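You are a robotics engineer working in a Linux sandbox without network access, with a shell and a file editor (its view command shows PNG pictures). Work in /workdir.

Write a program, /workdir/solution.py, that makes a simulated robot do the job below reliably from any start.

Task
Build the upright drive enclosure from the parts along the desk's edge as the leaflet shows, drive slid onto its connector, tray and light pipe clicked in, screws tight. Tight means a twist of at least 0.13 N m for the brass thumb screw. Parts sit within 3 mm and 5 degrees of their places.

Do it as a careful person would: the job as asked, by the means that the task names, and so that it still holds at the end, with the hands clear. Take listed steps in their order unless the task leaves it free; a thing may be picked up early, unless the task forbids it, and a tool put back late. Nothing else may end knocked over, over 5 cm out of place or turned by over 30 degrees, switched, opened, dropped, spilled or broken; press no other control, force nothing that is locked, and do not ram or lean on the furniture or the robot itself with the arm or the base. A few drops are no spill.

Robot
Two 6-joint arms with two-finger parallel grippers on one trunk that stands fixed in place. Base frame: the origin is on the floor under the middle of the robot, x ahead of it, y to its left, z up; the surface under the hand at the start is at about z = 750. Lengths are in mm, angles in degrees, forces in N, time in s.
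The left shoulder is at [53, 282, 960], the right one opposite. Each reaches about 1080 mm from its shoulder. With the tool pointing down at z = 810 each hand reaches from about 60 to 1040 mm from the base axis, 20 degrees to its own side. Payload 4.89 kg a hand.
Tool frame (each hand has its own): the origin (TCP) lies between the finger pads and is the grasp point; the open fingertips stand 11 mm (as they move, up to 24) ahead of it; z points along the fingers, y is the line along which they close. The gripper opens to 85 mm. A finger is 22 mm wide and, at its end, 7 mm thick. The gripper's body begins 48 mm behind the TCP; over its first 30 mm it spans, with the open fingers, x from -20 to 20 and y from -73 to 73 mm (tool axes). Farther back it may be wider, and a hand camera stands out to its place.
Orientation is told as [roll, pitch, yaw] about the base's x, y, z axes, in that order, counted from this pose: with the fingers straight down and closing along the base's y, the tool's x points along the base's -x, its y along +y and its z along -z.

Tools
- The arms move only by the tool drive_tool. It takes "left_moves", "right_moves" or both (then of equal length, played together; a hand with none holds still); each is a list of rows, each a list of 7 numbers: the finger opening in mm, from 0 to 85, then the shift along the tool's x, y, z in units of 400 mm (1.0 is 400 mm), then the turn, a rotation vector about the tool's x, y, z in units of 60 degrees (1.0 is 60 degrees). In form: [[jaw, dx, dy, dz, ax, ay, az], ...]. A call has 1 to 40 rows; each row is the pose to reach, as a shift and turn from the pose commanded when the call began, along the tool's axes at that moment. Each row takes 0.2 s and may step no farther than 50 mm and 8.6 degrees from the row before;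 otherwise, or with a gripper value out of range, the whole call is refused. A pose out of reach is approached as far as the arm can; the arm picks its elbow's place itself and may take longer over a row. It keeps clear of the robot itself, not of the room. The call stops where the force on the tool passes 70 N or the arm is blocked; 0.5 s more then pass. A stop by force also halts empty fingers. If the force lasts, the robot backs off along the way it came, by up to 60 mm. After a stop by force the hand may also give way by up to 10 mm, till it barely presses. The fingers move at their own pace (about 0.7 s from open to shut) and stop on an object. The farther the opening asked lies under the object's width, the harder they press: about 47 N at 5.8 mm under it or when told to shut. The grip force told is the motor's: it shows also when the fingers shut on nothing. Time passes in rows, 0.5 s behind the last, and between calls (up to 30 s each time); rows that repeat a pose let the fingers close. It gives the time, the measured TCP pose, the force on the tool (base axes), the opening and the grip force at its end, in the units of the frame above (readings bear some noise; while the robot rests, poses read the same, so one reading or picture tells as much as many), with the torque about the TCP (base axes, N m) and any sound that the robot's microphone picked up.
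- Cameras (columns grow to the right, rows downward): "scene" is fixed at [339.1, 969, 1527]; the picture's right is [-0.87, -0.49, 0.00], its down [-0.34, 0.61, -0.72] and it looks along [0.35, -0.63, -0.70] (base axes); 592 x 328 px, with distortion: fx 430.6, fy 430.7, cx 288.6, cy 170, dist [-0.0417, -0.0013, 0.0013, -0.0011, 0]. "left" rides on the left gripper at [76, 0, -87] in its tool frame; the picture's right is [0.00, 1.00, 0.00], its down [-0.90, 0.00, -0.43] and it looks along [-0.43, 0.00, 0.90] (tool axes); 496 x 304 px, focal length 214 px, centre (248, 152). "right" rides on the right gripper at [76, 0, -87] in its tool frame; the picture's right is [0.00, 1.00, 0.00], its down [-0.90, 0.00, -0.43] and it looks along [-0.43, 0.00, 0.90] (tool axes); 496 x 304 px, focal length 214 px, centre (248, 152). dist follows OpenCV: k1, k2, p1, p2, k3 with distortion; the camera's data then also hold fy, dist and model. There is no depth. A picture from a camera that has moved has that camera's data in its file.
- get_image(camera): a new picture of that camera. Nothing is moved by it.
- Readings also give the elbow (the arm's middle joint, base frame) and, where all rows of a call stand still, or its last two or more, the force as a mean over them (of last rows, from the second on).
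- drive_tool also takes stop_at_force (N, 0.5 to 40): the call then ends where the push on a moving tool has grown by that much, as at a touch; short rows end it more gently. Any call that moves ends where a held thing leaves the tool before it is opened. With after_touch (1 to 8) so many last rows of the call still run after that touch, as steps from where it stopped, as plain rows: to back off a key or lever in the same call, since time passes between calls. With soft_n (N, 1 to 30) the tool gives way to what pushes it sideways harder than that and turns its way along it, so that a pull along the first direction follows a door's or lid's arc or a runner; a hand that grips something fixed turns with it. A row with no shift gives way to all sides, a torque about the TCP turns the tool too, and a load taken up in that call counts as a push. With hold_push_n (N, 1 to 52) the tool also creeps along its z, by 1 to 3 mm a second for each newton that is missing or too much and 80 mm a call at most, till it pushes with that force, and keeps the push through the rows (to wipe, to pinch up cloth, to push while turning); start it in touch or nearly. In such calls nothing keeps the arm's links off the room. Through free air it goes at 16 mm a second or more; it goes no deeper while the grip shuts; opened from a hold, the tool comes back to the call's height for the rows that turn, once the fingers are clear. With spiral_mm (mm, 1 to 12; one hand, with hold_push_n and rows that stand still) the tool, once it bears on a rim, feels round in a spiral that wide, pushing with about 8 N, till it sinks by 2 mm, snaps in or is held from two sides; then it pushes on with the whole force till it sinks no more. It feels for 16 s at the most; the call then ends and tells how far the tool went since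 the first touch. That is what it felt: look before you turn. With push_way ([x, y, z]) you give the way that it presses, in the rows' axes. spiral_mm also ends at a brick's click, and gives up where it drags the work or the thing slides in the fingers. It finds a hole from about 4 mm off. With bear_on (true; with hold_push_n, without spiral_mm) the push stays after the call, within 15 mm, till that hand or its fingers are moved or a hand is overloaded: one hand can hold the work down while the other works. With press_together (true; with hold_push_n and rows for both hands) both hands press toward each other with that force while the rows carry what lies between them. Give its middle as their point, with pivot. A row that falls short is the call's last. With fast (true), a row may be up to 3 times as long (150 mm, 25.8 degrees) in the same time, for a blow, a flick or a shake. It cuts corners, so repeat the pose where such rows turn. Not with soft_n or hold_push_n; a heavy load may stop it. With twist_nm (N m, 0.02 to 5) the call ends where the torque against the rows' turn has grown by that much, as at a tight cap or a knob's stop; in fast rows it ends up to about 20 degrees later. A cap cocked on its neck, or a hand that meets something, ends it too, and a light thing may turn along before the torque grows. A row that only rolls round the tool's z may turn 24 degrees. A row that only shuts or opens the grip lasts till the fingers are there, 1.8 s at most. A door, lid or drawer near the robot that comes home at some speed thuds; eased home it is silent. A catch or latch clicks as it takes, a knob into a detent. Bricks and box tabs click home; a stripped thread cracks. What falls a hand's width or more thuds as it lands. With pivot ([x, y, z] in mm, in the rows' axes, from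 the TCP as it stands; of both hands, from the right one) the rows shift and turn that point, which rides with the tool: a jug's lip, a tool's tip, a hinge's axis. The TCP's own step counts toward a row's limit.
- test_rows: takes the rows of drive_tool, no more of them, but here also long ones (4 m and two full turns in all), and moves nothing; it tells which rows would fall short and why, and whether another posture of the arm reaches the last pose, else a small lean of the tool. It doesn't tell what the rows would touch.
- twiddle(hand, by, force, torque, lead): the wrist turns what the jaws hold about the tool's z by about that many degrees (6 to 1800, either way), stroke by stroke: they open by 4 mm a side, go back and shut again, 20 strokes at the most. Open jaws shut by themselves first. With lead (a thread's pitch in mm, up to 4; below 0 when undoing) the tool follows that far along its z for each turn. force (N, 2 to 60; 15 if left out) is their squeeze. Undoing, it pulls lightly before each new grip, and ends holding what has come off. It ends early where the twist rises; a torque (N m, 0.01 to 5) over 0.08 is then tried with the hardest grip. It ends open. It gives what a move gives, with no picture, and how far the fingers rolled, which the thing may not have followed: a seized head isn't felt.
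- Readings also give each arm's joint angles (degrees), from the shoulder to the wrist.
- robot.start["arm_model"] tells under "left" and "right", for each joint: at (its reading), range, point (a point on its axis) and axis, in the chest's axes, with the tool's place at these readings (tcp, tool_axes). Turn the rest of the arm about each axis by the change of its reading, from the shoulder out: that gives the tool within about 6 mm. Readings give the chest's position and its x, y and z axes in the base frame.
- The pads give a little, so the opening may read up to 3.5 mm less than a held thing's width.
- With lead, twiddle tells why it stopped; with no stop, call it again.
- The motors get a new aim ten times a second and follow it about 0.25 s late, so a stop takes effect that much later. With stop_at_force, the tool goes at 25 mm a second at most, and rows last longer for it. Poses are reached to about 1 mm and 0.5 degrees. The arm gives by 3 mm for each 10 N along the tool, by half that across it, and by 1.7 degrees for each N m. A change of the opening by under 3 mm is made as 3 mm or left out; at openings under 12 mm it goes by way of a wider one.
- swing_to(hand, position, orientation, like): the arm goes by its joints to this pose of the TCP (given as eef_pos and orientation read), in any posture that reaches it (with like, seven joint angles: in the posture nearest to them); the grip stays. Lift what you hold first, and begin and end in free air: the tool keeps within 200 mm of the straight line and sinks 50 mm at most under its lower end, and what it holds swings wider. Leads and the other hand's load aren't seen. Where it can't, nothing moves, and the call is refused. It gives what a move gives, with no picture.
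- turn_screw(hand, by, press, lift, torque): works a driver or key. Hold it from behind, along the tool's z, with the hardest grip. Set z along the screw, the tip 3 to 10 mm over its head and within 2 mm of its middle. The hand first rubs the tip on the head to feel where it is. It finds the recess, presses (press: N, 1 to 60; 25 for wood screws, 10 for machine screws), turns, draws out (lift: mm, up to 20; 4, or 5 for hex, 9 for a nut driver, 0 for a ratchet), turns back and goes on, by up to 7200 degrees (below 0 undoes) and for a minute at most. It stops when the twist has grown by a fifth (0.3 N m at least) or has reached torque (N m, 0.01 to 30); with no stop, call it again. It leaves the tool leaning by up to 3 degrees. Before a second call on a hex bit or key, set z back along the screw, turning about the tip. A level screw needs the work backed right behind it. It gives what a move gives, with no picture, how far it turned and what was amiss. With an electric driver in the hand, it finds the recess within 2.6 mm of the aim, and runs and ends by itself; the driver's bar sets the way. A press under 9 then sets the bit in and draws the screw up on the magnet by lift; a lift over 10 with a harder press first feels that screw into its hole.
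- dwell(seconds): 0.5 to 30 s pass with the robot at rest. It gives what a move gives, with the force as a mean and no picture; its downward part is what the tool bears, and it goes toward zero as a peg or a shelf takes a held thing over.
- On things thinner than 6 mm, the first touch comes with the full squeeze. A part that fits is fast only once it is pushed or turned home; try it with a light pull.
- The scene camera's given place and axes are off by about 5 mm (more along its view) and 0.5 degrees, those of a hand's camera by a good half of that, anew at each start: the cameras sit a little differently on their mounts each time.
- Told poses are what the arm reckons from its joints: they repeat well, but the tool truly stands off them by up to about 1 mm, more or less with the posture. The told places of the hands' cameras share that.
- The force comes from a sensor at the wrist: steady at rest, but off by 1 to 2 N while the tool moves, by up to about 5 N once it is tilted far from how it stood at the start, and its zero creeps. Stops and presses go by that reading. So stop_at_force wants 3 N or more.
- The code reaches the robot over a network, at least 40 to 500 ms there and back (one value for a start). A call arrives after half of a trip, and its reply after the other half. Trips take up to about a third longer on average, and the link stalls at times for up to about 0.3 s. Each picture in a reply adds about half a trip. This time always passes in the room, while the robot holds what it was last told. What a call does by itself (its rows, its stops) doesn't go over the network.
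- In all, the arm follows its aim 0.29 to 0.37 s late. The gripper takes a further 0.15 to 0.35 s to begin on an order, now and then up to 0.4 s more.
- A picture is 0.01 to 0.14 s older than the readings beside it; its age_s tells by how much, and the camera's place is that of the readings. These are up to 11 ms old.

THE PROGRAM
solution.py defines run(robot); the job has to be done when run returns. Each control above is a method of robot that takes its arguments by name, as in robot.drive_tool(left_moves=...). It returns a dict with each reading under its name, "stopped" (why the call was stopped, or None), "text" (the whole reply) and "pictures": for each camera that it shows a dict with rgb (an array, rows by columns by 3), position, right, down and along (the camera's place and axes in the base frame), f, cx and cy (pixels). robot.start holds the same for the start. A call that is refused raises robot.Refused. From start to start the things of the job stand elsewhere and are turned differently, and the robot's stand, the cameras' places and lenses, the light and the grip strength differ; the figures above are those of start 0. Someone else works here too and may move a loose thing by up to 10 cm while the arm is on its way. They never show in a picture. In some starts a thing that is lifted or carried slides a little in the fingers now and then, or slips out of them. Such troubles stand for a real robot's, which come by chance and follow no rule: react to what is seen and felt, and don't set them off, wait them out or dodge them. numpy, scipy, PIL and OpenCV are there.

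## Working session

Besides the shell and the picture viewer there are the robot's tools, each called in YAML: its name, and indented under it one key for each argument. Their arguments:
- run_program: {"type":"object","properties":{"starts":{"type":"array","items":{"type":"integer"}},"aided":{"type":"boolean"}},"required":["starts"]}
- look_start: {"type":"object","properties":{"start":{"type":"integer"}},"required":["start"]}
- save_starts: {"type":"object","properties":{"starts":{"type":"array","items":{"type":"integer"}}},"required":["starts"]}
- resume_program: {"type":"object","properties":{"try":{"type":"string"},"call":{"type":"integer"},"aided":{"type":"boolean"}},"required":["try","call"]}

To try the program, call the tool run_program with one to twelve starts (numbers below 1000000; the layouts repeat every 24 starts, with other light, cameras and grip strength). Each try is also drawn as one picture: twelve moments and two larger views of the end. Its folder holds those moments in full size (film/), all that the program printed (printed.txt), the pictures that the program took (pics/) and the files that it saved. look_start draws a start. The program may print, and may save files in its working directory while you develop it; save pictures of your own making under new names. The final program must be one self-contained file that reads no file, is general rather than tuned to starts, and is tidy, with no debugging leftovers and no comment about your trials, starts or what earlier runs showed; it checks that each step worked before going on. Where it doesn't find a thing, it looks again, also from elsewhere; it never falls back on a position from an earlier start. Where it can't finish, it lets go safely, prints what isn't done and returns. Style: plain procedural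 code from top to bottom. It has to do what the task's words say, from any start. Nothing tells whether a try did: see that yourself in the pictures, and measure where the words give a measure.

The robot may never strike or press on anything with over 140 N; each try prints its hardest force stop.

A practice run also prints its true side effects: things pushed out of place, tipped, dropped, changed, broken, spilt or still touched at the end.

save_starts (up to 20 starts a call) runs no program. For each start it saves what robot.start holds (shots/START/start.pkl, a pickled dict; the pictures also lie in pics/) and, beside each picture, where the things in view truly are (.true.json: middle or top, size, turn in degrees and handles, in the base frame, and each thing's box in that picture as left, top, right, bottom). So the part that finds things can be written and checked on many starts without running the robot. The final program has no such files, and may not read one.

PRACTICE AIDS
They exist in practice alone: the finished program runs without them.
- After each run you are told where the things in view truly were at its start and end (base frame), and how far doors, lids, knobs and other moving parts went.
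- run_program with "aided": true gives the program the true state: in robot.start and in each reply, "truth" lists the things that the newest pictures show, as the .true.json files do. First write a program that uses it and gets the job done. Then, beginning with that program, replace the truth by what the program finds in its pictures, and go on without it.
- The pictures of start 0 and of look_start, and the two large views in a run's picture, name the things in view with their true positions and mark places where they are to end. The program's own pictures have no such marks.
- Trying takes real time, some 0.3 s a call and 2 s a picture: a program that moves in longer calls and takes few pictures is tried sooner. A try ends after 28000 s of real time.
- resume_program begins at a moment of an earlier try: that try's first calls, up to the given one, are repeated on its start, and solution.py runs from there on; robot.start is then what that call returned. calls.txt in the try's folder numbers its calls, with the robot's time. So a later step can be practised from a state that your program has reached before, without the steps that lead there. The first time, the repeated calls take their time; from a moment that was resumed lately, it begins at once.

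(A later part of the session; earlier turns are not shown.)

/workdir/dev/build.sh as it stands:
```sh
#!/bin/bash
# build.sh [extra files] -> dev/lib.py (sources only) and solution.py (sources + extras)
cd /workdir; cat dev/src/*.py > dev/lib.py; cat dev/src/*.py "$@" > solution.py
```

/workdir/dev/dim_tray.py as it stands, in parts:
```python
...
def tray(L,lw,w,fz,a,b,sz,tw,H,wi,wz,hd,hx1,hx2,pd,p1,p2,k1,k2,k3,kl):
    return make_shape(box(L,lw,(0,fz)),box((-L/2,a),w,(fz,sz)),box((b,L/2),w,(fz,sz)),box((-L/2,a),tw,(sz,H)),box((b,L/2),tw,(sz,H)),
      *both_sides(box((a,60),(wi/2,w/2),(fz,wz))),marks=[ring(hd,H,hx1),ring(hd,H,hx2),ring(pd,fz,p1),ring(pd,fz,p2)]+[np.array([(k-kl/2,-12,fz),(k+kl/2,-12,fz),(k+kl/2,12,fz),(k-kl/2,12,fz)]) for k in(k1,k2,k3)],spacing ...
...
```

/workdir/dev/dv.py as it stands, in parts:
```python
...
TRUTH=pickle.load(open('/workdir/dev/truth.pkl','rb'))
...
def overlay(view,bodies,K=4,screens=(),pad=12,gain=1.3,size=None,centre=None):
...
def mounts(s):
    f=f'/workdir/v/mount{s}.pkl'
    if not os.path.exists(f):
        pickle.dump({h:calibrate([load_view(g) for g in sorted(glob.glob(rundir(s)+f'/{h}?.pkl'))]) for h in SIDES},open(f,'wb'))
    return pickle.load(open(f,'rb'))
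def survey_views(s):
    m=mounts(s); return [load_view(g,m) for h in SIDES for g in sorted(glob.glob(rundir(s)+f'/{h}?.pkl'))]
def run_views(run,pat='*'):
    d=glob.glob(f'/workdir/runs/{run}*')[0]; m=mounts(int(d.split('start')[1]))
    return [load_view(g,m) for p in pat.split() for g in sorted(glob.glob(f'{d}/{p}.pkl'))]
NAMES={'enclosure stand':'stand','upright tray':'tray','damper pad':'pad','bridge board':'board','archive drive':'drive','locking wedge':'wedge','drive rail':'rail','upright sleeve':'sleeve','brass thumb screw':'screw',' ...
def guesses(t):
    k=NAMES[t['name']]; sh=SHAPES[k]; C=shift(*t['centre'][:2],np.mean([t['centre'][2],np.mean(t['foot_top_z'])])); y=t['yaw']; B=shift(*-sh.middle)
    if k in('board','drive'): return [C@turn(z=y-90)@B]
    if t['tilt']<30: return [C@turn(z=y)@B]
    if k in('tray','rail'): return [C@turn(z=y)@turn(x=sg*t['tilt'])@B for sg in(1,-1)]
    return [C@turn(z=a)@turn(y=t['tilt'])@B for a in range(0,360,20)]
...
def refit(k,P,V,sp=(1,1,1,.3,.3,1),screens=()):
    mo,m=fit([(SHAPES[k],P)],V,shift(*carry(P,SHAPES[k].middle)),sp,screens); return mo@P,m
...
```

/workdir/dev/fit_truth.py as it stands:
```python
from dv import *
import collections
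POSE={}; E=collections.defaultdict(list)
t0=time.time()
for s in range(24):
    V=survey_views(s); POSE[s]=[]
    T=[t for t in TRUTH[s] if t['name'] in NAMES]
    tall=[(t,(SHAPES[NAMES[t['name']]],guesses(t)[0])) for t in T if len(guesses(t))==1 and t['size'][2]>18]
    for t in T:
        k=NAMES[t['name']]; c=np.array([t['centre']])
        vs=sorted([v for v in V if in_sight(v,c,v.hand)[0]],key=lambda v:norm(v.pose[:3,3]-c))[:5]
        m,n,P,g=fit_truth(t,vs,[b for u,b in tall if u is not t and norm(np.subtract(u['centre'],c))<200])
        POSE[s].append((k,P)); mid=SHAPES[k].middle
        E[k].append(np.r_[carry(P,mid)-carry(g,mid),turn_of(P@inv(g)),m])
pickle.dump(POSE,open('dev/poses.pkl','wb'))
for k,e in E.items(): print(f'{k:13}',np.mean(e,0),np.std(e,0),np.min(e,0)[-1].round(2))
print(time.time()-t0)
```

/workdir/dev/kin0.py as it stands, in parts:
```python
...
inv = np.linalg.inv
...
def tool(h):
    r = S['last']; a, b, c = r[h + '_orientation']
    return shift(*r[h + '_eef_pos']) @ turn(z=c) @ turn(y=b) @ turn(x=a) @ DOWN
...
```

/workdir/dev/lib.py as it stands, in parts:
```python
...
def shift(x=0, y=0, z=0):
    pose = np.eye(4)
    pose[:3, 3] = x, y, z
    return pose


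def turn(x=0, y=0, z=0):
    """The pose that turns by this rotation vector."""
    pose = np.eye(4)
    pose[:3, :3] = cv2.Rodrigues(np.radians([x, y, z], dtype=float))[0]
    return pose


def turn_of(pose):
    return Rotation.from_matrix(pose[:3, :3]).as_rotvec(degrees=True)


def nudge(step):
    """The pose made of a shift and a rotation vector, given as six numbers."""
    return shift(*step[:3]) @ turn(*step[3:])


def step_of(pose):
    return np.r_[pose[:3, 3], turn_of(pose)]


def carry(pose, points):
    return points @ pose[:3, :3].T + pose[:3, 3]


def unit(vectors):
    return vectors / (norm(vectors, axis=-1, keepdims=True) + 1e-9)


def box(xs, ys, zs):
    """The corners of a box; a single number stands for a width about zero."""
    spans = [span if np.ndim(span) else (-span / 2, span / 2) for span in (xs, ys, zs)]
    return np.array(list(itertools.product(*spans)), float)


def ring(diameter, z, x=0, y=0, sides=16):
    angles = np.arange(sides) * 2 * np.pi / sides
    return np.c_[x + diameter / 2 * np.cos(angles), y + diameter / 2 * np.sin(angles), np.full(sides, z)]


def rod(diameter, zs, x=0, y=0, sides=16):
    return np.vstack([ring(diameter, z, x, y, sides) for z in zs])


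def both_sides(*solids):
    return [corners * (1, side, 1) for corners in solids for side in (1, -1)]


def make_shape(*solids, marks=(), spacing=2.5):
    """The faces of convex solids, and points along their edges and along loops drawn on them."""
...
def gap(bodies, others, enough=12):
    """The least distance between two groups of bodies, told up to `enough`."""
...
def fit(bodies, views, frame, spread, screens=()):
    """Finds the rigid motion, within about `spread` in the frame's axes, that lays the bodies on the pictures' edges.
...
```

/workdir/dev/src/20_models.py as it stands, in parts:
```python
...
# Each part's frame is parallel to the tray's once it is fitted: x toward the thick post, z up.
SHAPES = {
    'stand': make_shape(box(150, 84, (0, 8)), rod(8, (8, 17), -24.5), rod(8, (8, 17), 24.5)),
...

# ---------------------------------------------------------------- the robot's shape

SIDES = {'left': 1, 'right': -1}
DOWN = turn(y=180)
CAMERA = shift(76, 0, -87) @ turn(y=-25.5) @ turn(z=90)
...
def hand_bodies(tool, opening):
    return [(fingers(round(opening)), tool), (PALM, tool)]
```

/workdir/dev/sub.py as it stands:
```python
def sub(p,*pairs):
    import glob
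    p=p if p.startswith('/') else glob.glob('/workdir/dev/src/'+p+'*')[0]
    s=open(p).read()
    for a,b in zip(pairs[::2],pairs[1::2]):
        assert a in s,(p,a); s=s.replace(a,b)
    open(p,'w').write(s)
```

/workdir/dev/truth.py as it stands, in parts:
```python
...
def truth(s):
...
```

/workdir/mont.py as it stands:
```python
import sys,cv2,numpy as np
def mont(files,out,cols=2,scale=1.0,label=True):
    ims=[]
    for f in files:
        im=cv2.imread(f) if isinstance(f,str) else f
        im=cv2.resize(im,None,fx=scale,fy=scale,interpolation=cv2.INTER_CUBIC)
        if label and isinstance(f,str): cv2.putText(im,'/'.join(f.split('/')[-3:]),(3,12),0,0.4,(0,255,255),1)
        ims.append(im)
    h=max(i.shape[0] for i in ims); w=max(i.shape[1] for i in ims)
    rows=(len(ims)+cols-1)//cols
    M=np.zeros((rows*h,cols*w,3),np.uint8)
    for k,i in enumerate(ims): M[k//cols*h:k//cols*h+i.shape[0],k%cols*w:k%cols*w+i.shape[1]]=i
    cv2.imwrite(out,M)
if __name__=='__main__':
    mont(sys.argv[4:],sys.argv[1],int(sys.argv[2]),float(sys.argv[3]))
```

```bash
cd /workdir && dev/py - <<'E'
from sub import sub
s=open('/workdir/dev/src/20_models.py').read()
a=s.index("SHAPES = {"); b=s.index("\n\n# ---------------------------------------------------------------- the robot")
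s=s[:a]+'''PEGS, POCKETS, SCREW_HOLES, PIPE_HOLE = (-36, 15), (-62, -10, 40), (-104, 104), 68
ARROWS = {'stand': np.array([(59, -36.5, 8), (69.5, -32, 8), (59, -27.5, 8)]),
          'sleeve': np.array([(28, -7.5, 120), (47, 0, 120), (28, 7.5, 120)])}
SHAPES = {
    'stand': make_shape(np.vstack([box(150, 84, (0, 7)), box(148.4, 82.4, (7, 8))]),
                        *(np.vstack([rod(8, (8, 14.5), x), ring(5, 17, x)]) for x in PEGS), marks=[ARROWS['stand']]),
    'tray': make_shape(
        box(226, 41, (0, 7.5)), box((-113, -95), 34.4, (7.5, 112.5)), box((79, 113), 34.4, (7.5, 112.5)),
        box((-113, -95), 32.6, (112.5, 126)), box((79, 113), 32.6, (112.5, 126)),
        *both_sides(np.vstack([box((-95, 64), (13.8, 17.2), (7.5, 24.5)), box((-95, 64), (16.9, 17.2), (7.5, 26.7))]),
                    box((64, 79), (15.6, 17.2), (7.5, 28))),
        marks=[*(ring(5, 126, x) for x in SCREW_HOLES), *(ring(9.7, 7.5, x) for x in PEGS),
               *(box(25.3, 25.3, (7.5, 7.5))[[0, 4, 6, 2]] + (x, 0, 0) for x in POCKETS)]),
    'pad': make_shape(box(24, 24, (0, 10)), spacing=1.5),
    'board': make_shape(box(13, 30, (0, 96)), box((-14, -6.5), (7.2, 11.1), (16, 58.5))),
    'drive': make_shape(np.vstack([box((-70.7, 73.5), (-11.3, 12), (0, 101.6)), box(147, (-11.3, 12), (5, 96.6))]),
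                        marks=[ring(3.1, 101.6, x, 5.7) for x in (-56.5, 3.5, 45)]),
    'wedge': make_shape(box(10.9, 24, (0, 104))),
    'rail': make_shape(box(124, 12, (0, 10)), rod(3, (-4, 0), -50.8), rod(3, (-4, 0), 50.8)),
    'sleeve': make_shape(box(226, 40.5, (118, 120)), *both_sides(box(226, (18.2, 20.25), (0, 118))),
                         marks=[ARROWS['sleeve'], ring(6.3, 120, PIPE_HOLE), *(ring(5.7, 120, x) for x in SCREW_HOLES)]),
    'screw': make_shape(np.vstack([ring(18.3, 12, sides=24), ring(19.5, 0, sides=24)]), rod(4.5, (-11, 0)), spacing=1.5),
    'pipe': make_shape(np.vstack([rod(13, (0, 9.2)), ring(9.5, 11)]), np.vstack([rod(6, (-12.6, 0)), ring(3.8, -15)]),
                       spacing=1.2),
    'rail holder': make_shape(box(140, 24, (0, 10))),
    'parts holder': make_shape(box(220, 50, (0, 20))),
    'drive holder': make_shape(box(164, 60, (0, 22))),
}
'''+s[b:]
open('/workdir/dev/src/20_models.py','w').write(s)
E
cat > /tmp/a.py <<'E'
from dv import *
for k,n in (('drive','drive_held'),('wedge','wedge_held'),('rail','rail_held')):
    v=run_views('008',n)[0]; t=[t for t in v.truth if NAMES.get(t['name'])==k][0]
    P,m=refit(k,guesses(t)[0],[v],(1.5,1.5,1.5,1,1,1)); c=carry(inv(P),v.tool[:3,3])
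    print(k,v.w,'TCP in part',c,'truth centre',carry(inv(P),np.array(t['centre'])),turn_of(inv(v.tool@DOWN)@P),m)
    mont([overlay(v,[(SHAPES[k],P)],size=(700,500))],f'v/{k}.png',1,1)
mont(['v/drive.png','v/wedge.png','v/rail.png'],'v/a.png',3,1)
E
dev/py /tmp/a.py; dev/py dev/fit_truth.py
```

```text
drive 26.0 TCP in part [ 0.44 -0.8  97.62] truth centre [ 0.17 -0.37 50.72] [  -0.41    0.11 -179.99] 0.6384538404442567
wedge 10.9 TCP in part [ -0.22  -0.64 103.08] truth centre [ 0.9  -0.63 51.19] [  0.46   0.55 -89.95] 0.6555443050584092
rail 12.0 TCP in part [ 0.08  0.11 25.33] truth centre [ 1.4  -0.12  3.23] [  0.44   0.13 179.98] 0.8672576378764144
stand         [ 0.24 -0.01  0.45 -0.1  -0.7   0.01  0.49] [0.5  0.5  0.38 0.4  0.58 0.26 0.07] 0.38
pad           [ 0.14  0.03 -0.13  0.13 -0.26  0.01  0.7 ] [0.69 0.81 0.7  0.41 0.47 0.14 0.09] 0.24
board         [ 0.48 -0.09 -0.29  2.48 -0.15 -0.06  0.58] [0.43 0.55 0.62 0.41 0.58 0.14 0.06] 0.42
wedge         [ 0.41 -0.33 -0.36 -0.14 -0.01 -0.06  0.66] [0.49 0.67 0.53 0.41 0.33 0.2  0.1 ] 0.42
rail          [ 0.24 -0.27  0.   -0.    0.04 -0.1   0.69] [0.53 0.47 1.1  0.8  1.03 0.27 0.13] 0.31
sleeve        [ 0.04 -0.11  0.28 -0.54 -0.45 -0.02  0.69] [0.48 0.53 0.74 1.37 0.58 0.27 0.12] 0.2
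tray          [ 0.34 -0.18  0.16  0.03 -0.24 -0.05  0.64] [0.75 0.8  0.55 0.18 0.41 0.27 0.06] 0.51
drive         [ 0.81  0.05 -0.24  0.03  1.07  0.12  0.63] [0.76 0.62 0.7  0.21 0.72 0.29 0.08] 0.32
screw         [ 0.4  -0.23 -0.11 -0.    0.13 -0.    0.72] [0.52 0.63 0.69 0.59 0.47 0.02 0.1 ] 0.34
pipe          [ 0.33 -0.23  0.56  0.02  0.01  1.56  0.56] [0.53 0.73 0.41 0.21 0.16 7.33 0.08] 0.31
drive holder  [ 0.29 -0.19 -0.16 -0.01 -0.    0.11  0.72] [0.56 0.55 0.86 0.25 0.76 0.28 0.08] 0.36
rail holder   [ 0.19 -0.07  0.46  0.13 -0.28  0.01  0.72] [0.38 0.54 0.93 0.38 0.97 0.21 0.1 ] 0.46
parts holder  [ 0.37 -0.04  0.34  0.04  0.13 -0.09  0.77] [0.66 0.82 1.01 0.19 0.33 0.28 0.05] 0.64
59.45530152320862
```

```bash
cd /workdir
dev/py - <<'E'
from sub import sub
sub('20',"make_shape(np.vstack([box(150, 84, (0, 7)), box(148.4, 82.4, (7, 8))]),\n                        *(np.vstack([rod(8, (8, 14.5), x), ring(5, 17, x)]) for x in PEGS), marks=[ARROWS['stand']]),",
"make_shape(box(148.6, 82.6, (0, 8)), *(np.vstack([rod(8, (8, 14.5), x), ring(5, 17, x)]) for x in PEGS),\n                        marks=[ARROWS['stand']]),",
"(-11.3, 12)","(-10.4, 12.9)","marks=[ring(3.1, 101.6, x, 5.7)","box(138, (-13, -10.4), (4, 97.6)), marks=[ring(3.1, 101.6, x, 6.6)",
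"    'drive holder': make_shape(box(164, 60, (0, 22))),\n","    'drive holder': make_shape(box(164, 60, (0, 22))),\n    'leaflet': make_shape(np.vstack([box(420, 193, (0, 0)), box(420, 0, (265, 265))]), spacing=6),\n",
"""

def fingertip""","""WRIST = make_shape(rod(116, (-60, 62), sides=8), spacing=12)
FOREARM = make_shape(rod(116, (-55, 447), sides=8), spacing=20)


def fingertip""")
E
cat > /tmp/a.py <<'E'
from dv import *
ims=[]
for s in (19,6,12):
    t=[t for t in TRUTH[s] if t['name']=='enclosure leaflet'][0]; print(t)
    P=shift(*t['centre'][:2],750)@turn(z=t['yaw'])
    for v in survey_views(s):
        if v.name in('left0','left3','left4'):
            i=overlay(v,[(SHAPES['leaflet'],P)],K=1,pad=500,gain=1)
            if i is not None: ims.append(i)
mont(ims,'v/a.png',3,0.9)
E
dev/py /tmp/a.py
```

```text
{'name': 'enclosure leaflet', 'centre': [750.0, 491.0, 883.0], 'size': [420.0, 193.0, 265.0], 'yaw': -87.0, 'tilt': 0, 'foot_top_z': [750.0, 1015.0]}
{'name': 'enclosure leaflet', 'centre': [828.0, 538.0, 883.0], 'size': [420.0, 193.0, 265.0], 'yaw': -80.0, 'tilt': 0, 'foot_top_z': [750.0, 1015.0]}
{'name': 'enclosure leaflet', 'centre': [782.0, 542.0, 883.0], 'size': [420.0, 193.0, 265.0], 'yaw': -78.0, 'tilt': 0, 'foot_top_z': [750.0, 1015.0]}
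```

View /workdir/v/a.png

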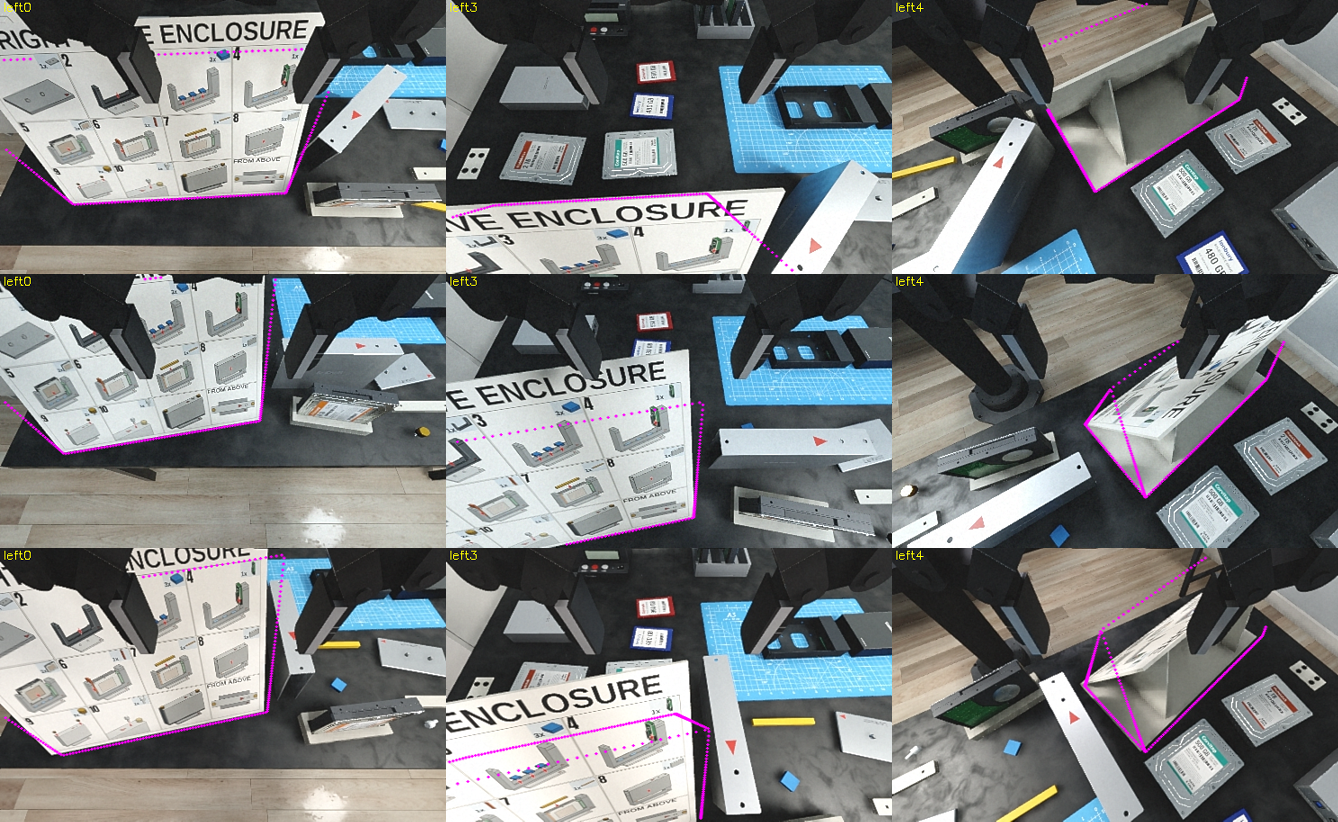

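```bash
cd /workdir && sed -i 's/box(420, 0, (265, 265))/box(420, (42, 42), (265, 265))/' dev/src/20_models.py && cat > dev/src/50_arm.py <<'E'
# ---------------------------------------------------------------- what is known, and moving the arms

class Setback(Exception):
    """A step did not go as planned."""


state = SimpleNamespace()
SHOULDER = np.array([60, 420, 960])
JOINT_RANGES = np.array([(-165, 165), (-90, 108), (10, 160), (-60, 268), (20, 160), (-171, 171)])


def tool(side):
    roll, pitch, yaw = state.reading[side + '_orientation']
    return shift(*state.reading[side + '_eef_pos']) @ turn(z=yaw) @ turn(y=pitch) @ turn(x=roll) @ DOWN


def opening(side):
    return state.reading[side + '_gripper_width']


def force(side):
    return np.array(state.reading[side + '_force'])


def other(side):
    return 'right' if side == 'left' else 'left'


def held(side):
    return next((thing for thing in state.things if thing.hand == side), None)


def body(thing):
    return SHAPES[thing.kind], thing.pose


def note(reading):
    """Takes in a reply of the robot; held things have moved with their hands."""
    state.reading = reading
    for thing in state.things:
        if thing.hand:
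            thing.pose = tool(thing.hand) @ thing.in_hand
    return reading


def mirrored(side, pose):
    mirror = np.diag([1, SIDES[side], 1, 1])
    return mirror @ pose @ mirror


def links(side, angles):
    """Poses of the forearm, the two wrist housings and the tool."""
    forearm = shift(*SHOULDER) @ turn(z=-angles[0]) @ turn(y=angles[1]) @ shift(z=425) @ turn(y=angles[2])
    inner = forearm @ shift(y=-134, z=392) @ turn(y=-angles[3])
    outer = inner @ shift(100) @ turn(x=angles[4] - 90)
    hand = outer @ turn(z=angles[5]) @ DOWN @ shift(z=242)
    return [mirrored(side, pose) for pose in (forearm, inner @ turn(y=90), outer, hand)]


def joints(side, pose):
    """The joint angles that put the tool at the pose, or None where it is out of reach."""
    pose = mirrored(side, pose)
    x, y, z = pose[:3, 3] - 242 * pose[:3, 2] - SHOULDER
    if np.hypot(x, y) < 250:
        return None
    out = np.sqrt(x * x + y * y - 134 ** 2)
    pan = np.arctan2(-134, out) - np.arctan2(y, x)
    axes = turn(z=np.degrees(pan)) @ pose @ DOWN
    pitch, roll, spin = np.arctan2(axes[0, 2], axes[2, 2]), np.arccos(axes[1, 2].clip(-1, 1)), np.arctan2(*axes[1, :2])
    out, z = out - 100 * np.cos(pitch), z + 100 * np.sin(pitch)
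    elbow = np.arccos(np.clip((out * out + z * z - 425 ** 2 - 392 ** 2) / (2 * 425 * 392), -1, 1))
    lift = np.arctan2(out, z) - np.arctan2(392 * np.sin(elbow), 425 + 392 * np.cos(elbow))
    angles = np.degrees([pan, lift, elbow, lift + elbow - pitch, roll, spin])
    return angles if ((angles > JOINT_RANGES[:, 0]) & (angles < JOINT_RANGES[:, 1])).all() else None


def arm_bodies(side, pose, width):
    angles = joints(side, pose)
    arm = [] if angles is None else zip((FOREARM, WRIST, WRIST), links(side, angles))
    return [*hand_bodies(pose, width), *arm]


def lowest(bodies):
    return min(carry(pose, shape.corners)[:, 2].min() for shape, pose in bodies)


def on_desk(*but):
    """The bodies of all things that no hand holds, but for the given ones."""
    return [body(thing) for thing in state.things if not thing.hand and not any(thing is each for each in but)]


def arm_gap(side, pose, width, obstacles):
    """The room that the arm has at the pose. All but the fingers stay above the height of desk clutter."""
    if joints(side, pose) is None:
        return -np.inf
    jaws, *rest = arm_bodies(side, pose, width)
    room = min(lowest(rest) - DESK - 25, 12 * (lowest([jaws]) - DESK - 0.5))
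    return room if room < 0 else min(room, gap([jaws], obstacles), gap(rest, obstacles, 15) - 3)


def drive(side, poses, **options):
    """Moves the tool through the poses. Gives the reason if it was stopped."""
    for first in range(0, len(poses), 40):
        origin = inv(tool(side))
        rows = [[float(state.jaws[side]), *(step_of(origin @ pose) / np.repeat((400, 60), 3)).tolist()]
                for pose in poses[first:first + 40]]
        if note(state.robot.drive_tool(**{side + '_moves': rows}, **options))['stopped']:
            break
    return state.reading['stopped']


def straight(start, goal, stride):
    step = step_of(inv(start) @ goal)
    count = int(max(norm(step[:3]) / stride, norm(step[3:]) / 7)) + 1
    return [start @ nudge(step * (row + 1) / count) for row in range(count)]


def move(side, goal, stride=15, **options):
    return drive(side, straight(tool(side), goal, stride), **options)


def set_jaws(side, width):
    state.jaws[side] = width
    drive(side, [tool(side)] * 4)


def settle(side, goal, point):
    """Brings a point that rides with the tool, told as it lies at the goal, as near to its place as the arm can."""
    for tolerance in 0.25, 0.3, 0.35, 0.45, 0.6:
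        error = point - carry(tool(side) @ inv(goal), point)
        if norm(turn_of(inv(tool(side)) @ goal)) > 0.2 + tolerance:
            move(side, goal, 5)
        elif norm(error * (1, 1, 0.5)) > tolerance:
            move(side, shift(*error) @ tool(side), 5)


def raised(side, pose, height):
    """The pose lifted to the height, and drawn toward the shoulder as far as the reach demands."""
    inward = unit((SHOULDER * (1, SIDES[side], 1) - pose[:3, 3]) * (1, 1, 0))
    poses = (shift(*pull * inward) @ shift(z=max(0, height - pose[2, 3])) @ pose for pull in range(0, 200, 15))
    return next((pose for pose in poses if joints(side, pose) is not None), pose)


def swing(side, start, goal):
    """Poses along which the joints turn evenly."""
    first, last = joints(side, start), joints(side, goal)
    count = int(norm((last - first) / (2, 2, 3.5, 5, 6, 7)) + 1)
    share = np.linspace(0, 1, count + 3)[1:]
    poses = [start] + [links(side, first + (last - first) * part)[-1] for part in share]
    return [pose for a, b in zip(poses, poses[1:]) for pose in straight(a, b, 40)]


def rest_pose(side):
    return shift(450, 470 * SIDES[side], 1080) @ DOWN


def route(side, goal, obstacles):
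    """A way to the goal on which the arm and its load touch nothing, or None."""
    start, load = tool(side), held(side)
    width = max(opening(side), state.jaws[side])

    def room(pose):
        cargo = [(SHAPES[load.kind], pose @ load.in_hand)] if load else []
        return min(arm_gap(side, pose, width, obstacles), gap(cargo, obstacles),
                   lowest(cargo + hand_bodies(pose, width)) - DESK - 25)

    if joints(side, goal) is None or room(goal) < 0:
        return None
    needed = min(10, room(start) - 1, room(goal) - 1)
    for height in 0, max(start[2, 3], goal[2, 3]), 940, 1000, 1060, 1120, 1190:
        up, over = raised(side, start, height), raised(side, goal, height)
        if joints(side, up) is not None:
            poses = straight(start, up, 25) + swing(side, up, over) + straight(over, goal, 25)
            if all(room(pose) >= needed for pose in poses):
                return poses
    return None


def travel(side, goal):
    """Goes to the goal through free air; the other arm makes way where it has to."""
    def with_other_arm():
        load = held(other(side))
        return (on_desk() + arm_bodies(other(side), tool(other(side)), opening(other(side)))
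                + ([body(load)] if load else []))

    poses = route(side, goal, with_other_arm())
    if poses is None:
        raise Setback(f'the {side} arm has no free way')
    if drive(side, poses):
        raise Setback(f'the {side} arm was stopped on its way')


def rest(side):
    if norm((tool(side) - rest_pose(side))[:3, 3]) > 10:
        travel(side, rest_pose(side))


def look(side):
    """Takes a picture with the hand's camera."""
    picture = state.robot.get_image(camera=side)['pictures'][side]
    hand = tool(side)
    axes = Rotation.from_matrix(np.array([picture[axis] for axis in ('right', 'down', 'along')]).T)
    hand[:3, :3] = axes.as_matrix() @ CAMERA[:3, :3].T
    return SimpleNamespace(rgb=np.asarray(picture['rgb'], np.uint8), tool=hand, pose=hand @ state.mounts[side],
                           f=picture['f'], centre=np.array([picture['cx'], picture['cy']]) - 0.5,
                           hand=hand_bodies(hand, opening(side))[:1])


E
cat > dev/x_base.py <<'E'
# ---- dev harness
import pickle, os, sys
np.set_printoptions(precision=2, suppress=True, linewidth=200)
class Spy:
    def __init__(s, robot, n=0): s.r = robot; s.n = n; s.start = robot.start; s.Refused = robot.Refused
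    def __getattr__(s, k):
        def f(**kw):
            s.n += 1; r = getattr(s.r, k)(**kw); s.truth = r.get('truth'); return r
        return f
_look = look
def look(side, name=''):
    v = _look(side); v.name = f'{state.robot.n:03d}{name}'
    pickle.dump(dict({k: x for k, x in vars(v).items() if k != 'hand'}, w=opening(side), side=side, truth=state.robot.truth, things=[dict(vars(t)) for t in state.things]), open(f'v{v.name}.pkl', 'wb'))
    return v
def mark(tag):
    print('MARK', tag, state.robot.n)
    pickle.dump({k: v for k, v in vars(state).items() if k not in ('robot', 'reading')} | {'n': state.robot.n}, open(f'mark_{tag}.pkl', 'wb'))
def begin(robot, s=None, resume=None):
    state.robot = Spy(robot); state.reading = robot.start
    if resume:
        d = pickle.load(open('/workdir/runs/' + resume, 'rb')); vars(state).update(d); state.robot.n = d['n']; return
    state.jaws = dict(left=85, right=85); state.mounts = pickle.load(open(f'/workdir/v/mount{s}.pkl', 'rb'))
    state.things = [SimpleNamespace(kind=k, pose=P, hand=None, seat=None) for k, P in pickle.load(open('/workdir/dev/poses.pkl', 'rb'))[s]]
    t = [t for t in pickle.load(open('/workdir/dev/truth.pkl', 'rb'))[s] if t['name'] == 'enclosure leaflet'][0]
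    state.things.append(SimpleNamespace(kind='leaflet', pose=shift(*t['centre'][:2], 750) @ turn(z=t['yaw']), hand=None, seat=None))
def tell(tag, h):
    r = state.reading
    extra = [l for l in r['text'].split('\n') if not l.startswith(('left_', 'right_', 'chest', 't:')) and 'joints allow' not in l]
    print(state.robot.n, tag, r['t'], r[h + '_eef_pos'], r[h + '_orientation'], 'F', r[h + '_force'], r[h + '_torque'], 'w', r[h + '_gripper_width'], r[h + '_finger_force'], *extra)
def the(k, i=0): return [t for t in state.things if t.kind == k][i]
def refit(things, side, sp=(2, 2, .7, .3, .3, 1.5), name='', v=None):
    v = v or look(side, name); F = shift(*carry(things[0].pose, SHAPES[things[0].kind].middle))
    mo, m = fit([body(t) for t in things], [v], F, sp, [body(t) for t in state.things if not any(t is u for u in things)])
    print('  refit', v.name, things[0].kind, step_of(inv(F) @ mo @ F), round(m, 2))
    for t in things: t.pose = mo @ t.pose
    return v
def inhand(side, v=None):
    t = held(side); v = v or look(side, '_held'); mo, m = fit([body(t)], [v], tool(side), (1, .4, 1, .3, 1.5, .3), on_desk())
    print('  inhand', v.name, step_of(inv(tool(side)) @ mo @ tool(side)), round(m, 2)); t.pose = mo @ t.pose; t.in_hand = inv(tool(side)) @ t.pose
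    return v
def G(p, yaw, w, lean=0): return shift(*p) @ turn(z=yaw) @ turn(y=-lean) @ DOWN @ shift(z=-fingertip(w))
def xpick(side, t, g, w, slack=14, up=40, back=60, squeeze=None):
    state.jaws[side] = w + slack; travel(side, t.pose @ g @ shift(z=-back)); refit([t], side)
    T = t.pose @ g; move(side, T @ shift(z=-15)); settle(side, T @ shift(z=-15), T[:3, 3]); move(side, tool(side) @ shift(z=15), 5, stop_at_force=6)
    set_jaws(side, 0 if squeeze is None else w - squeeze); tell('gripped', side)
    I = inv(tool(side)) @ t.pose @ g; t.in_hand = shift(I[0, 3], 0, I[2, 3]) @ turn(y=turn_of(I)[1]) @ inv(g); t.hand = side
    move(side, shift(z=up) @ tool(side), 8); tell('lifted', side); inhand(side)
def xdrop(side, w, back=50):
    t = held(side); t.hand = None; set_jaws(side, w); tell('released', side); move(side, tool(side) @ shift(z=-back), 10)
def rel(t, base): return step_of(inv(base.pose) @ t.pose)
E
sed -i 's/^PEGS, POCKETS/DESK = 750\nPEGS, POCKETS/' dev/src/20_models.py
cat > dev/x1.py <<'E'
def run(robot):
    begin(robot, 19); R, L = 'right', 'left'
    rest(L); stand, tray = the('stand'), the('tray')
    xpick(R, stand, G((-10.5, 0, 9), -90 + 0, 59) @ turn(z=0) if 0 else G((15, 0, 9), 0, 8), 8)
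    site = shift(772, -58, 750) @ turn(z=-90) if 0 else shift(845, -50, 750) @ turn(z=-90)
    mark('held')
E
cat > /tmp/a.py <<'E'
from dv import *
for s in (18,19,7,13):
  print(s,[(k,*P[:2,3].round().astype(int).tolist(),int(np.degrees(np.arctan2(P[1,0],P[0,0])))) for k,P in poses(s)])
for h in SIDES:
    T=shift(700,100,900)@turn(10,-20,30)@DOWN; print(abs(links(h,joints(h,T))[-1]-T).max())
E
dev/py /tmp/a.py
```

```text
18 [('stand', 833, 38, -97), ('pad', 694, -1, -76), ('pad', 642, 259, 35), ('board', 707, -276, -90), ('wedge', 707, -229, -89), ('rail', 889, -135, -74), ('sleeve', 817, 269, -85), ('tray', 807, -230, 80), ('drive', 727, 217, -87), ('screw', 683, 4, -112), ('screw', 661, -46, -107), ('pipe', 634, 107, 111), ('drive holder', 729, 217, -86), ('rail holder', 752, 40, -89), ('pad', 874, 219, -84), ('parts holder', 707, -184, -90)]
19 [('stand', 846, -55, 87), ('pad', 764, -86, 142), ('pad', 846, -323, 114), ('pad', 727, -364, -174), ('board', 663, -378, -90), ('wedge', 663, -330, -90), ('rail', 640, -1, -102), ('sleeve', 797, 155, 132), ('tray', 776, -287, -89), ('drive', 650, 159, -90), ('screw', 712, -243, -50), ('screw', 637, -133, 5), ('pipe', 595, -460, -101), ('drive holder', 650, 159, -90), ('rail holder', 703, -59, -90), ('parts holder', 663, -284, -89)]
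7 [('stand', 848, 61, 88), ('pad', 735, -85, -108), ('pad', 799, -146, 154), ('board', 679, -216, -85), ('wedge', 675, -169, -85), ('rail', 774, 53, -88), ('sleeve', 832, 267, -85), ('tray', 894, -207, -93), ('drive', 723, 273, -80), ('screw', 764, -283, -71), ('screw', 685, 126, -18), ('pipe', 808, -83, -12), ('drive holder', 726, 274, -80), ('rail holder', 752, 40, -89), ('parts holder', 672, -124, -85), ('pad', 896, 249, -153)]
13 [('stand', 897, -36, 17), ('pad', 658, -25, 68), ('pad', 759, -355, 76), ('pad', 851, -142, 163), ('board', 698, -350, -89), ('wedge', 698, -303, -89), ('rail', 698, -66, 89), ('sleeve', 845, 183, -93), ('tray', 888, -236, 176), ('drive', 692, 182, -81), ('screw', 739, -532, 31), ('screw', 808, -129, 96), ('pipe', 825, -381, -29), ('drive holder', 692, 182, -81), ('rail holder', 752, -60, -89), ('parts holder', 698, -258, -90)]
2.842170943040401e-14
8.526512829121202e-14
```

```bash
cd /workdir && cat >> dev/x_base.py <<'E'
def xhover(side, seat, base, h, sp=(2, 2, .7, .3, .3, 1.5), point=(0, 0, 0), far=None):
    t = held(side)
    if far is not None:
        travel(side, base[0].pose @ shift(*far) @ seat @ inv(t.in_hand)); v = refit(base, side, sp); inhand(side, v)
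    P = base[0].pose @ shift(z=h) @ seat; move(side, P @ inv(t.in_hand), 10); settle(side, P @ inv(t.in_hand), carry(P, np.array(point)))
    print('  aligned', step_of(inv(base[0].pose @ seat) @ t.pose))
def down(side, d, f=5, stride=3): move(side, shift(z=-d) @ tool(side), stride, stop_at_force=f); tell('down', side)
def push(side, n, rows=8, **kw): drive(side, [tool(side)] * rows, hold_push_n=n, push_way=(tool(side)[:3, :3].T @ kw.pop('way', (0, 0, -1))).tolist(), **kw); tell('push', side)
E
cat > dev/x1.py <<'E'
def run(robot):
    begin(robot, 18); R, L = 'right', 'left'
    rest(L); stand, tray = the('stand'), the('tray')
    xpick(R, stand, G((15, 0, 9.5), 90, 8), 8)
    site = shift(822, -15, 750) @ turn(z=-90)
    travel(R, shift(z=40) @ site @ inv(stand.in_hand)); move(R, shift(z=-32) @ tool(R), 8); down(R, 12); print(step_of(stand.pose)); xdrop(R, 25)
    mark('stand')
    xpick(R, tray, G((8, 0, 10), 0, 34.4), 34.4, back=50)
    xhover(R, shift(z=8), [stand], 14, far=(0, 0, 40))
    v = refit([stand], R); inhand(R, v); xhover(R, shift(z=8), [stand], 12)
    down(R, 16); print(rel(tray, stand)); push(R, 20); print(rel(tray, stand)); push(R, 45); print(rel(tray, stand))
    push(R, 2); xdrop(R, 48); refit([tray], R); refit([stand], R); print(rel(tray, stand))
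    mark('tray')
E
dev/build.sh dev/x_base.py dev/x1.py
```

```text
(no output)
```

run_program:
  starts: [18]
  aided: true

```text
start 18: the program ran to its end; ended at 89 s after 50 calls; force stops 0; side effects: none; picture: runs/013_start18/film.png
truly, at the start (base frame, mm): enclosure stand middle [833.0, 37.0, 758.0], turned -97.0 degrees; damper pad middle [694.0, -2.0, 755.0], turned -76.0 degrees; damper pad middle [642.0, 259.0, 755.0], turned 35.0 degrees; bridge board middle [707.0, -275.0, 802.0], turned 0.0 degrees; locking wedge middle [707.0, -229.0, 806.0], turned -90.0 degrees; drive rail middle [888.0, -135.0, 757.0], turned -74.0 degrees; upright sleeve middle [817.0, 269.0, 810.0], turned -86.0 degrees; upright tray middle [807.0, -230.0, 813.0], turned 81.0 degrees; archive drive middle [729.0, 217.0, 805.0], turned 3.0 degrees; brass thumb screw middle [683.0, 4.0, 771.0], turned -113.0 degrees; brass thumb screw middle [661.0, -46.0, 761.0], turned -107.0 degrees; light pipe middle [634.0, 105.0, 756.0], turned -89.0 degrees; archive drive holder middle [729.0, 217.0, 761.0], turned -87.0 degrees; enclosure leaflet middle [776.0, 632.0, 883.0], turned -80.0 degrees; enclosure parts holder middle [707.0, -184.0, 760.0], turned -90.0 degrees; hard drive middle [985.0, 525.0, 763.0], turned -86.0 degrees
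truly, at the end (base frame, mm): enclosure stand middle [821.0, -15.0, 758.0], turned -90.0 degrees; damper pad middle [694.0, -2.0, 755.0], turned -76.0 degrees; damper pad middle [642.0, 259.0, 755.0], turned 35.0 degrees; bridge board middle [707.0, -275.0, 802.0], turned 0.0 degrees; locking wedge middle [707.0, -229.0, 806.0], turned -90.0 degrees; drive rail middle [888.0, -135.0, 757.0], turned -74.0 degrees; upright sleeve middle [817.0, 269.0, 810.0], turned -86.0 degrees; upright tray middle [821.0, -15.0, 823.0], turned -90.0 degrees; archive drive middle [729.0, 217.0, 805.0], turned 3.0 degrees; brass thumb screw middle [683.0, 4.0, 771.0], turned -113.0 degrees; brass thumb screw middle [661.0, -46.0, 761.0], turned -107.0 degrees; light pipe middle [634.0, 105.0, 756.0], turned -89.0 degrees; rail holder middle [752.0, 40.0, 755.0], turned -90.0 degrees; enclosure parts holder middle [707.0, -184.0, 760.0], turned -90.0 degrees; archive drive holder middle [729.0, 217.0, 761.0], turned -87.0 degrees; enclosure tray middle [1103.0, 103.0, 769.0], turned -89.0 degrees
  refit 004 stand [ 0.43 -0.95  0.37  0.09 -0.07 -0.09] 0.79
12 gripped 26.3 [830.8, 22.0, 784.0] [0.2, 0.1, -7.2] F [-0.7, 0.1, 0.3] [0.11, -0.04, 0.01] w 8.8 47.2
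13 lifted 28.3 [830.4, 22.1, 823.8] [0.0, 0.2, -7.2] F [-0.6, 0.3, -6.8] [-0.15, -0.06, 0.0] w 8.8 46.9
  inhand 014_held [-0.51 -0.07 -0.14  0.06  0.31 -0.02] 0.68
17 down 35.3 [821.1, -29.7, 783.9] [0.3, -0.3, -0.4] F [-0.4, 0.3, -5.3] [-0.07, -0.05, -0.01] w 8.8 46.6 stopped in row 5 (right hand): the force on the tool changed by as much as was asked; the commanded pose now lies on the row's line, as far along as the tool got
[822.12 -14.63 750.35   0.32   0.06 -90.37]
18 released 37.2 [821.1, -29.7, 784.0] [0.3, -0.3, -0.4] F [-0.6, 0.5, 0.7] [-0.07, -0.08, 0.0] w 25.2 0.0
MARK stand 19
  refit 021 tray [ 0.13  0.14  0.21 -0.09  0.08  0.07] 0.55
28 gripped 55.0 [808.4, -221.9, 783.9] [0.3, 0.4, 81.1] F [-1.1, 0.1, 0.4] [0.1, -0.13, 0.06] w 34.3 46.4
29 lifted 56.7 [808.3, -222.2, 823.3] [0.4, 0.4, 81.1] F [-0.2, -0.7, -2.7] [0.07, -0.01, -0.01] w 34.3 46.6
  inhand 030_held [-0.12  0.01 -0.43  0.11  0.11  0.15] 0.63
  refit 033 stand [ 0.01 -0.12 -0.36  0.04  0.    0.02] 0.82
  inhand 033 [-0.08  0.    0.11  0.08 -0.04  0.  ] 0.49
  aligned [-0.1  -0.32 13.69 -0.06 -0.34 -0.1 ]
  refit 038 stand [-0.2  -1.1  -0.6  -0.01 -0.    0.03] 0.8
  inhand 038 [-0.04  0.04  0.03  0.04  0.03 -0.01] 0.49
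  aligned [ 0.27  0.19 11.98 -0.1  -0.2  -0.11]
43 down 76.7 [821.9, -23.4, 798.1] [0.3, 0.3, -90.3] F [-0.5, 0.0, -2.1] [0.05, -0.09, -0.01] w 34.3 46.7 stopped in row 4 (right hand): the force on the tool changed by as much as was asked; the commanded pose now lies on the row's line, as far along as the tool got
[-0.3   0.17 14.98 -0.1  -0.2  -0.11]
44 push 79.0 [821.9, -22.8, 794.6] [0.4, 0.4, -90.3] F [-4.6, -0.6, 18.8] [0.07, 0.14, 0.0] w 34.3 47.3
[-0.95  0.22 11.49  0.   -0.1  -0.11]
45 push 81.3 [821.4, -22.8, 793.7] [0.5, 0.4, -90.3] F [-12.0, -3.1, 43.0] [-0.28, 0.55, -0.12] w 34.3 46.3 heard: snap
[-0.94 -0.22 10.59  0.1  -0.1  -0.11]
46 push 83.7 [821.4, -23.1, 793.7] [0.4, 0.4, -90.2] F [-4.6, 2.9, 2.3] [0.03, -0.33, -0.08] w 34.3 46.8
47 released 86.4 [821.4, -23.3, 793.7] [0.4, 0.4, -90.2] F [-0.4, -0.2, 0.4] [0.02, -0.06, 0.0] w 47.6 0.0
  refit 049 tray [ 0.01 -0.36 -0.33 -0.05  0.16  0.05] 0.49
  refit 050 stand [-0.12 -0.77  0.01  0.06 -0.06 -0.1 ] 0.79
[-0.99 -0.34 10.24 -0.22 -0.21  0.14]
MARK tray 50
```

```bash
cd /workdir
dev/py - <<'E'
from sub import sub
sub('20',"box(148.6, 82.6, (0, 8)), *(np.vstack([rod(8, (8, 14.5), x), ring(5, 17, x)])","box(148.6, 82.6, (0, 9.5)), *(np.vstack([rod(9, (9.5, 14.5), x), ring(6, 17, x)])","(59, -36.5, 8), (69.5, -32, 8), (59, -27.5, 8)","(59, -36.5, 10), (69.5, -32, 10), (59, -27.5, 10)")
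E
cat >> dev/x_base.py <<'E'
def tru(*names):
    for t in state.robot.truth or []:
        if any(n in t['name'] for n in names) and 'size' in t: print('    true', t['name'], t['centre'], t['yaw'], t['tilt'], t['foot_top_z'])
def best(side, t, gs, w):
    return max(gs, key=lambda g: min(arm_gap(side, t.pose @ g @ shift(z=-b), w + 14, on_desk(t)) for b in (0, 30, 60)) - 0.01 * abs(turn_of(t.pose @ g @ DOWN)[2]))
E
cat > dev/x2.py <<'E'
def run(robot):
    begin(robot, resume='013_start18/mark_tray.pkl'); R, L = 'right', 'left'
    stand, tray = the('stand'), the('tray'); tray.pose = stand.pose @ shift(z=10); base = [tray, stand]
    s = the('screw'); s.pose = shift(*s.pose[:3, 3])
    xpick(R, s, G((0, 0, 2), 0, 20), 20)
    travel(R, shift(640, -130, 800) @ inv(s.in_hand)); move(R, shift(z=-33) @ tool(R), 8); down(R, 9, 3, 1.5); print(step_of(s.pose)); xdrop(R, 34); refit([s], R); tru('thumb')
    for i, side in (0, R), (1, L), (2, L):
        rest(other(side)); p = the('pad', i)
        k = max(range(4), key=lambda k: min(arm_gap(side, p.pose @ turn(z=90 * k) @ G((0, 0, 6), 0, 24) @ shift(z=-b), 38, on_desk(p)) for b in (0, 30, 60)))
        p.pose = p.pose @ turn(z=90 * k)
        print('gap', arm_gap(side, p.pose @ G((0, 0, 6), 0, 24), 38, on_desk(p)))
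        xpick(side, p, G((0, 0, 6), 0, 24), 24, up=40 if i < 2 else 60, squeeze=(None, 3, 3)[i])
        seat = shift(POCKETS[(2, 1, 0)[i]], 0, 5.5) @ turn(z=0 if i == 0 else 180)
        xhover(side, seat, base, 25, far=(0, 0, 70))
        v = refit(base, side); inhand(side, v); xhover(side, seat, base, 20)
        down(side, 7, 3, 1.5); print(rel(p, tray)); xdrop(side, 34, 40); p.pose = tray.pose @ seat
        v = refit(base, side); refit([p], side, (1.5, 1.5, 1.5, 3, 3, 3), v=v); print(rel(p, tray)); tru('pad'); base.append(p)
        mark(f'pad{i}')
E
dev/build.sh dev/x_base.py dev/x2.py
```

```text
(no output)
```

resume_program:
  try: "013_start18"
  call: 50
  aided: true

```text
start 18: the program ran to its end; ended at 262 s after 103 calls; force stops 0; side effects: none; picture: runs/014_start18/film.png
truly, at the start (base frame, mm): enclosure stand middle [833.0, 37.0, 758.0], turned -97.0 degrees; damper pad middle [694.0, -2.0, 755.0], turned -76.0 degrees; damper pad middle [642.0, 259.0, 755.0], turned 35.0 degrees; bridge board middle [707.0, -275.0, 802.0], turned 0.0 degrees; locking wedge middle [707.0, -229.0, 806.0], turned -90.0 degrees; drive rail middle [888.0, -135.0, 757.0], turned -74.0 degrees; upright sleeve middle [817.0, 269.0, 810.0], turned -86.0 degrees; upright tray middle [807.0, -230.0, 813.0], turned 81.0 degrees; archive drive middle [729.0, 217.0, 805.0], turned 3.0 degrees; brass thumb screw middle [683.0, 4.0, 771.0], turned -113.0 degrees; brass thumb screw middle [661.0, -46.0, 761.0], turned -107.0 degrees; light pipe middle [634.0, 105.0, 756.0], turned -89.0 degrees; archive drive holder middle [729.0, 217.0, 761.0], turned -87.0 degrees; enclosure leaflet middle [776.0, 632.0, 883.0], turned -80.0 degrees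; enclosure parts holder middle [707.0, -184.0, 760.0], turned -90.0 degrees; hard drive middle [985.0, 525.0, 763.0], turned -86.0 degrees
truly, at the end (base frame, mm): enclosure stand middle [821.0, -15.0, 758.0], turned -90.0 degrees; damper pad middle [821.0, -55.0, 769.0], turned -90.0 degrees; damper pad middle [875.0, 219.0, 755.0], turned -84.0 degrees; damper pad middle [822.0, -6.0, 771.0], turned 89.0 degrees; bridge board middle [707.0, -275.0, 802.0], turned 0.0 degrees; locking wedge middle [707.0, -229.0, 806.0], turned -90.0 degrees; drive rail middle [888.0, -135.0, 757.0], turned -74.0 degrees; upright sleeve middle [817.0, 269.0, 810.0], turned -86.0 degrees; upright tray middle [821.0, -15.0, 823.0], turned -90.0 degrees; archive drive middle [729.0, 217.0, 805.0], turned 3.0 degrees; brass thumb screw middle [639.0, -129.0, 761.0], turned -113.0 degrees; brass thumb screw middle [661.0, -46.0, 761.0], turned -107.0 degrees; light pipe middle [634.0, 105.0, 756.0], turned -89.0 degrees; rail holder middle [752.0, 40.0, 755.0], turned -90.0 degrees; archive drive holder middle [729.0, 217.0, 761.0], turned -87.0 degrees; enclosure parts holder middle [707.0, -184.0, 760.0], turned -90.0 degrees
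.2, -0.1] [-0.04, -0.02, 0.02] w 23.5 9.5
106 lifted 185.5 [642.5, 259.0, 819.6] [0.7, -0.5, 35.8] F [-0.3, 0.4, -0.7] [-0.04, -0.04, 0.0] w 23.5 9.0
  inhand 107_held [-0.61 -0.07  0.63  0.04  0.61 -0.02] 0.58
  refit 110 tray [-0.65  1.6   0.51 -0.39  0.43 -0.07] 0.68
  inhand 110 [-0.26  0.06  0.39  0.02 -0.14 -0.03] 0.54
  aligned [-0.63 -0.32 25.02  0.42  0.17  0.14]
  refit 117 tray [ 0.25 -0.2  -0.1   0.08  0.02 -0.05] 0.61
  inhand 117 [-0.14 -0.12  0.34  0.05 -0.19 -0.02] 0.56
  aligned [-0.13 -0.11 19.98 -0.34 -0.15  0.21]
120 down 207.0 [821.3, -6.6, 810.5] [-0.3, -0.8, 89.4] F [0.1, 0.0, 2.2] [-0.07, 0.05, 0.01] w 23.1 16.4
[ -9.05   0.22  19.48   0.23  -0.54 179.71]
121 released 208.9 [821.3, -6.6, 809.5] [-0.3, -0.8, 89.4] F [-0.2, 0.2, 0.1] [-0.05, -0.01, 0.01] w 33.7 0.1
  refit 123 tray [-0.23  0.25  0.1  -0.06  0.01  0.04] 0.66
  refit 123 pad [-0.13  0.04 -1.08 -8.56  0.25  0.11] 0.8
[  -9.11    0.09    4.39   13.33   -0.34 -179.43]
    true damper pad [821.0, -55.0, 769.0] -90.0 0 [764.0, 774.0]
    true damper pad [875.0, 219.0, 755.0] -84.0 0 [750.0, 760.0]
    true damper pad [822.0, -6.0, 771.0] 89.0 11 [764.0, 778.0]
MARK pad1 123
gap -11.911328080856261
  refit 126 pad [ 0.16 -0.16 -0.24  0.01  0.   -0.08] 0.8
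131 gripped 230.2 [875.0, 218.4, 786.9] [-0.1, 0.2, -174.4] F [-0.5, 0.3, -0.2] [-0.06, -0.06, 0.0] w 20.7 0.0
132 lifted 232.5 [874.3, 218.5, 846.9] [-0.1, 0.2, -174.4] F [0.1, 0.3, -0.7] [-0.07, 0.04, 0.0] w 20.7 0.1
  inhand 133_held [-1.6  -0.01 -0.95 -0.01 -1.28  0.03] 0.2
  refit 136 tray [ 0.11 -0.82  0.57  0.12  0.   -0.  ] 0.67
  inhand 136 [ 0.16  0.11  0.22 -0.03  0.17  0.  ] 0.16
  aligned [ 0.45  0.15 24.92 -0.01  0.16  0.06]
  refit 143 tray [-0.02  0.24 -0.89  0.04 -0.21  0.03] 0.69
  inhand 143 [-2.05  0.02 -1.28 -0.   -1.75 -0.01] 0.31
  aligned [-0.65 -0.25 19.59  0.2  -0.24  0.04]
150 down 258.2 [821.6, 42.6, 812.1] [-0.1, 2.3, 89.9] F [0.1, 0.0, 0.2] [-0.02, 0.01, 0.0] w 20.7 0.0
[ -61.4    -0.08   17.79   -0.38   -0.31 -179.96]
151 released 260.1 [821.6, 42.6, 812.1] [-0.1, 2.3, 89.9] F [-0.3, 0.0, 0.4] [-0.01, -0.03, 0.0] w 33.7 0.1
  refit 153 tray [-0.09 -0.3  -0.1   0.05  0.09 -0.05] 0.71
  refit 153 pad [ 0.07 -2.65 -1.35  1.63  0.37  0.23] 0.52
[ -59.73    0.17    4.21   -2.48   -0.45 -179.71]
    true damper pad [821.0, -55.0, 769.0] -90.0 0 [764.0, 774.0]
    true damper pad [875.0, 219.0, 755.0] -84.0 0 [750.0, 760.0]
    true damper pad [822.0, -6.0, 771.0] 89.0 11 [764.0, 778.0]
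MARK pad2 153
```

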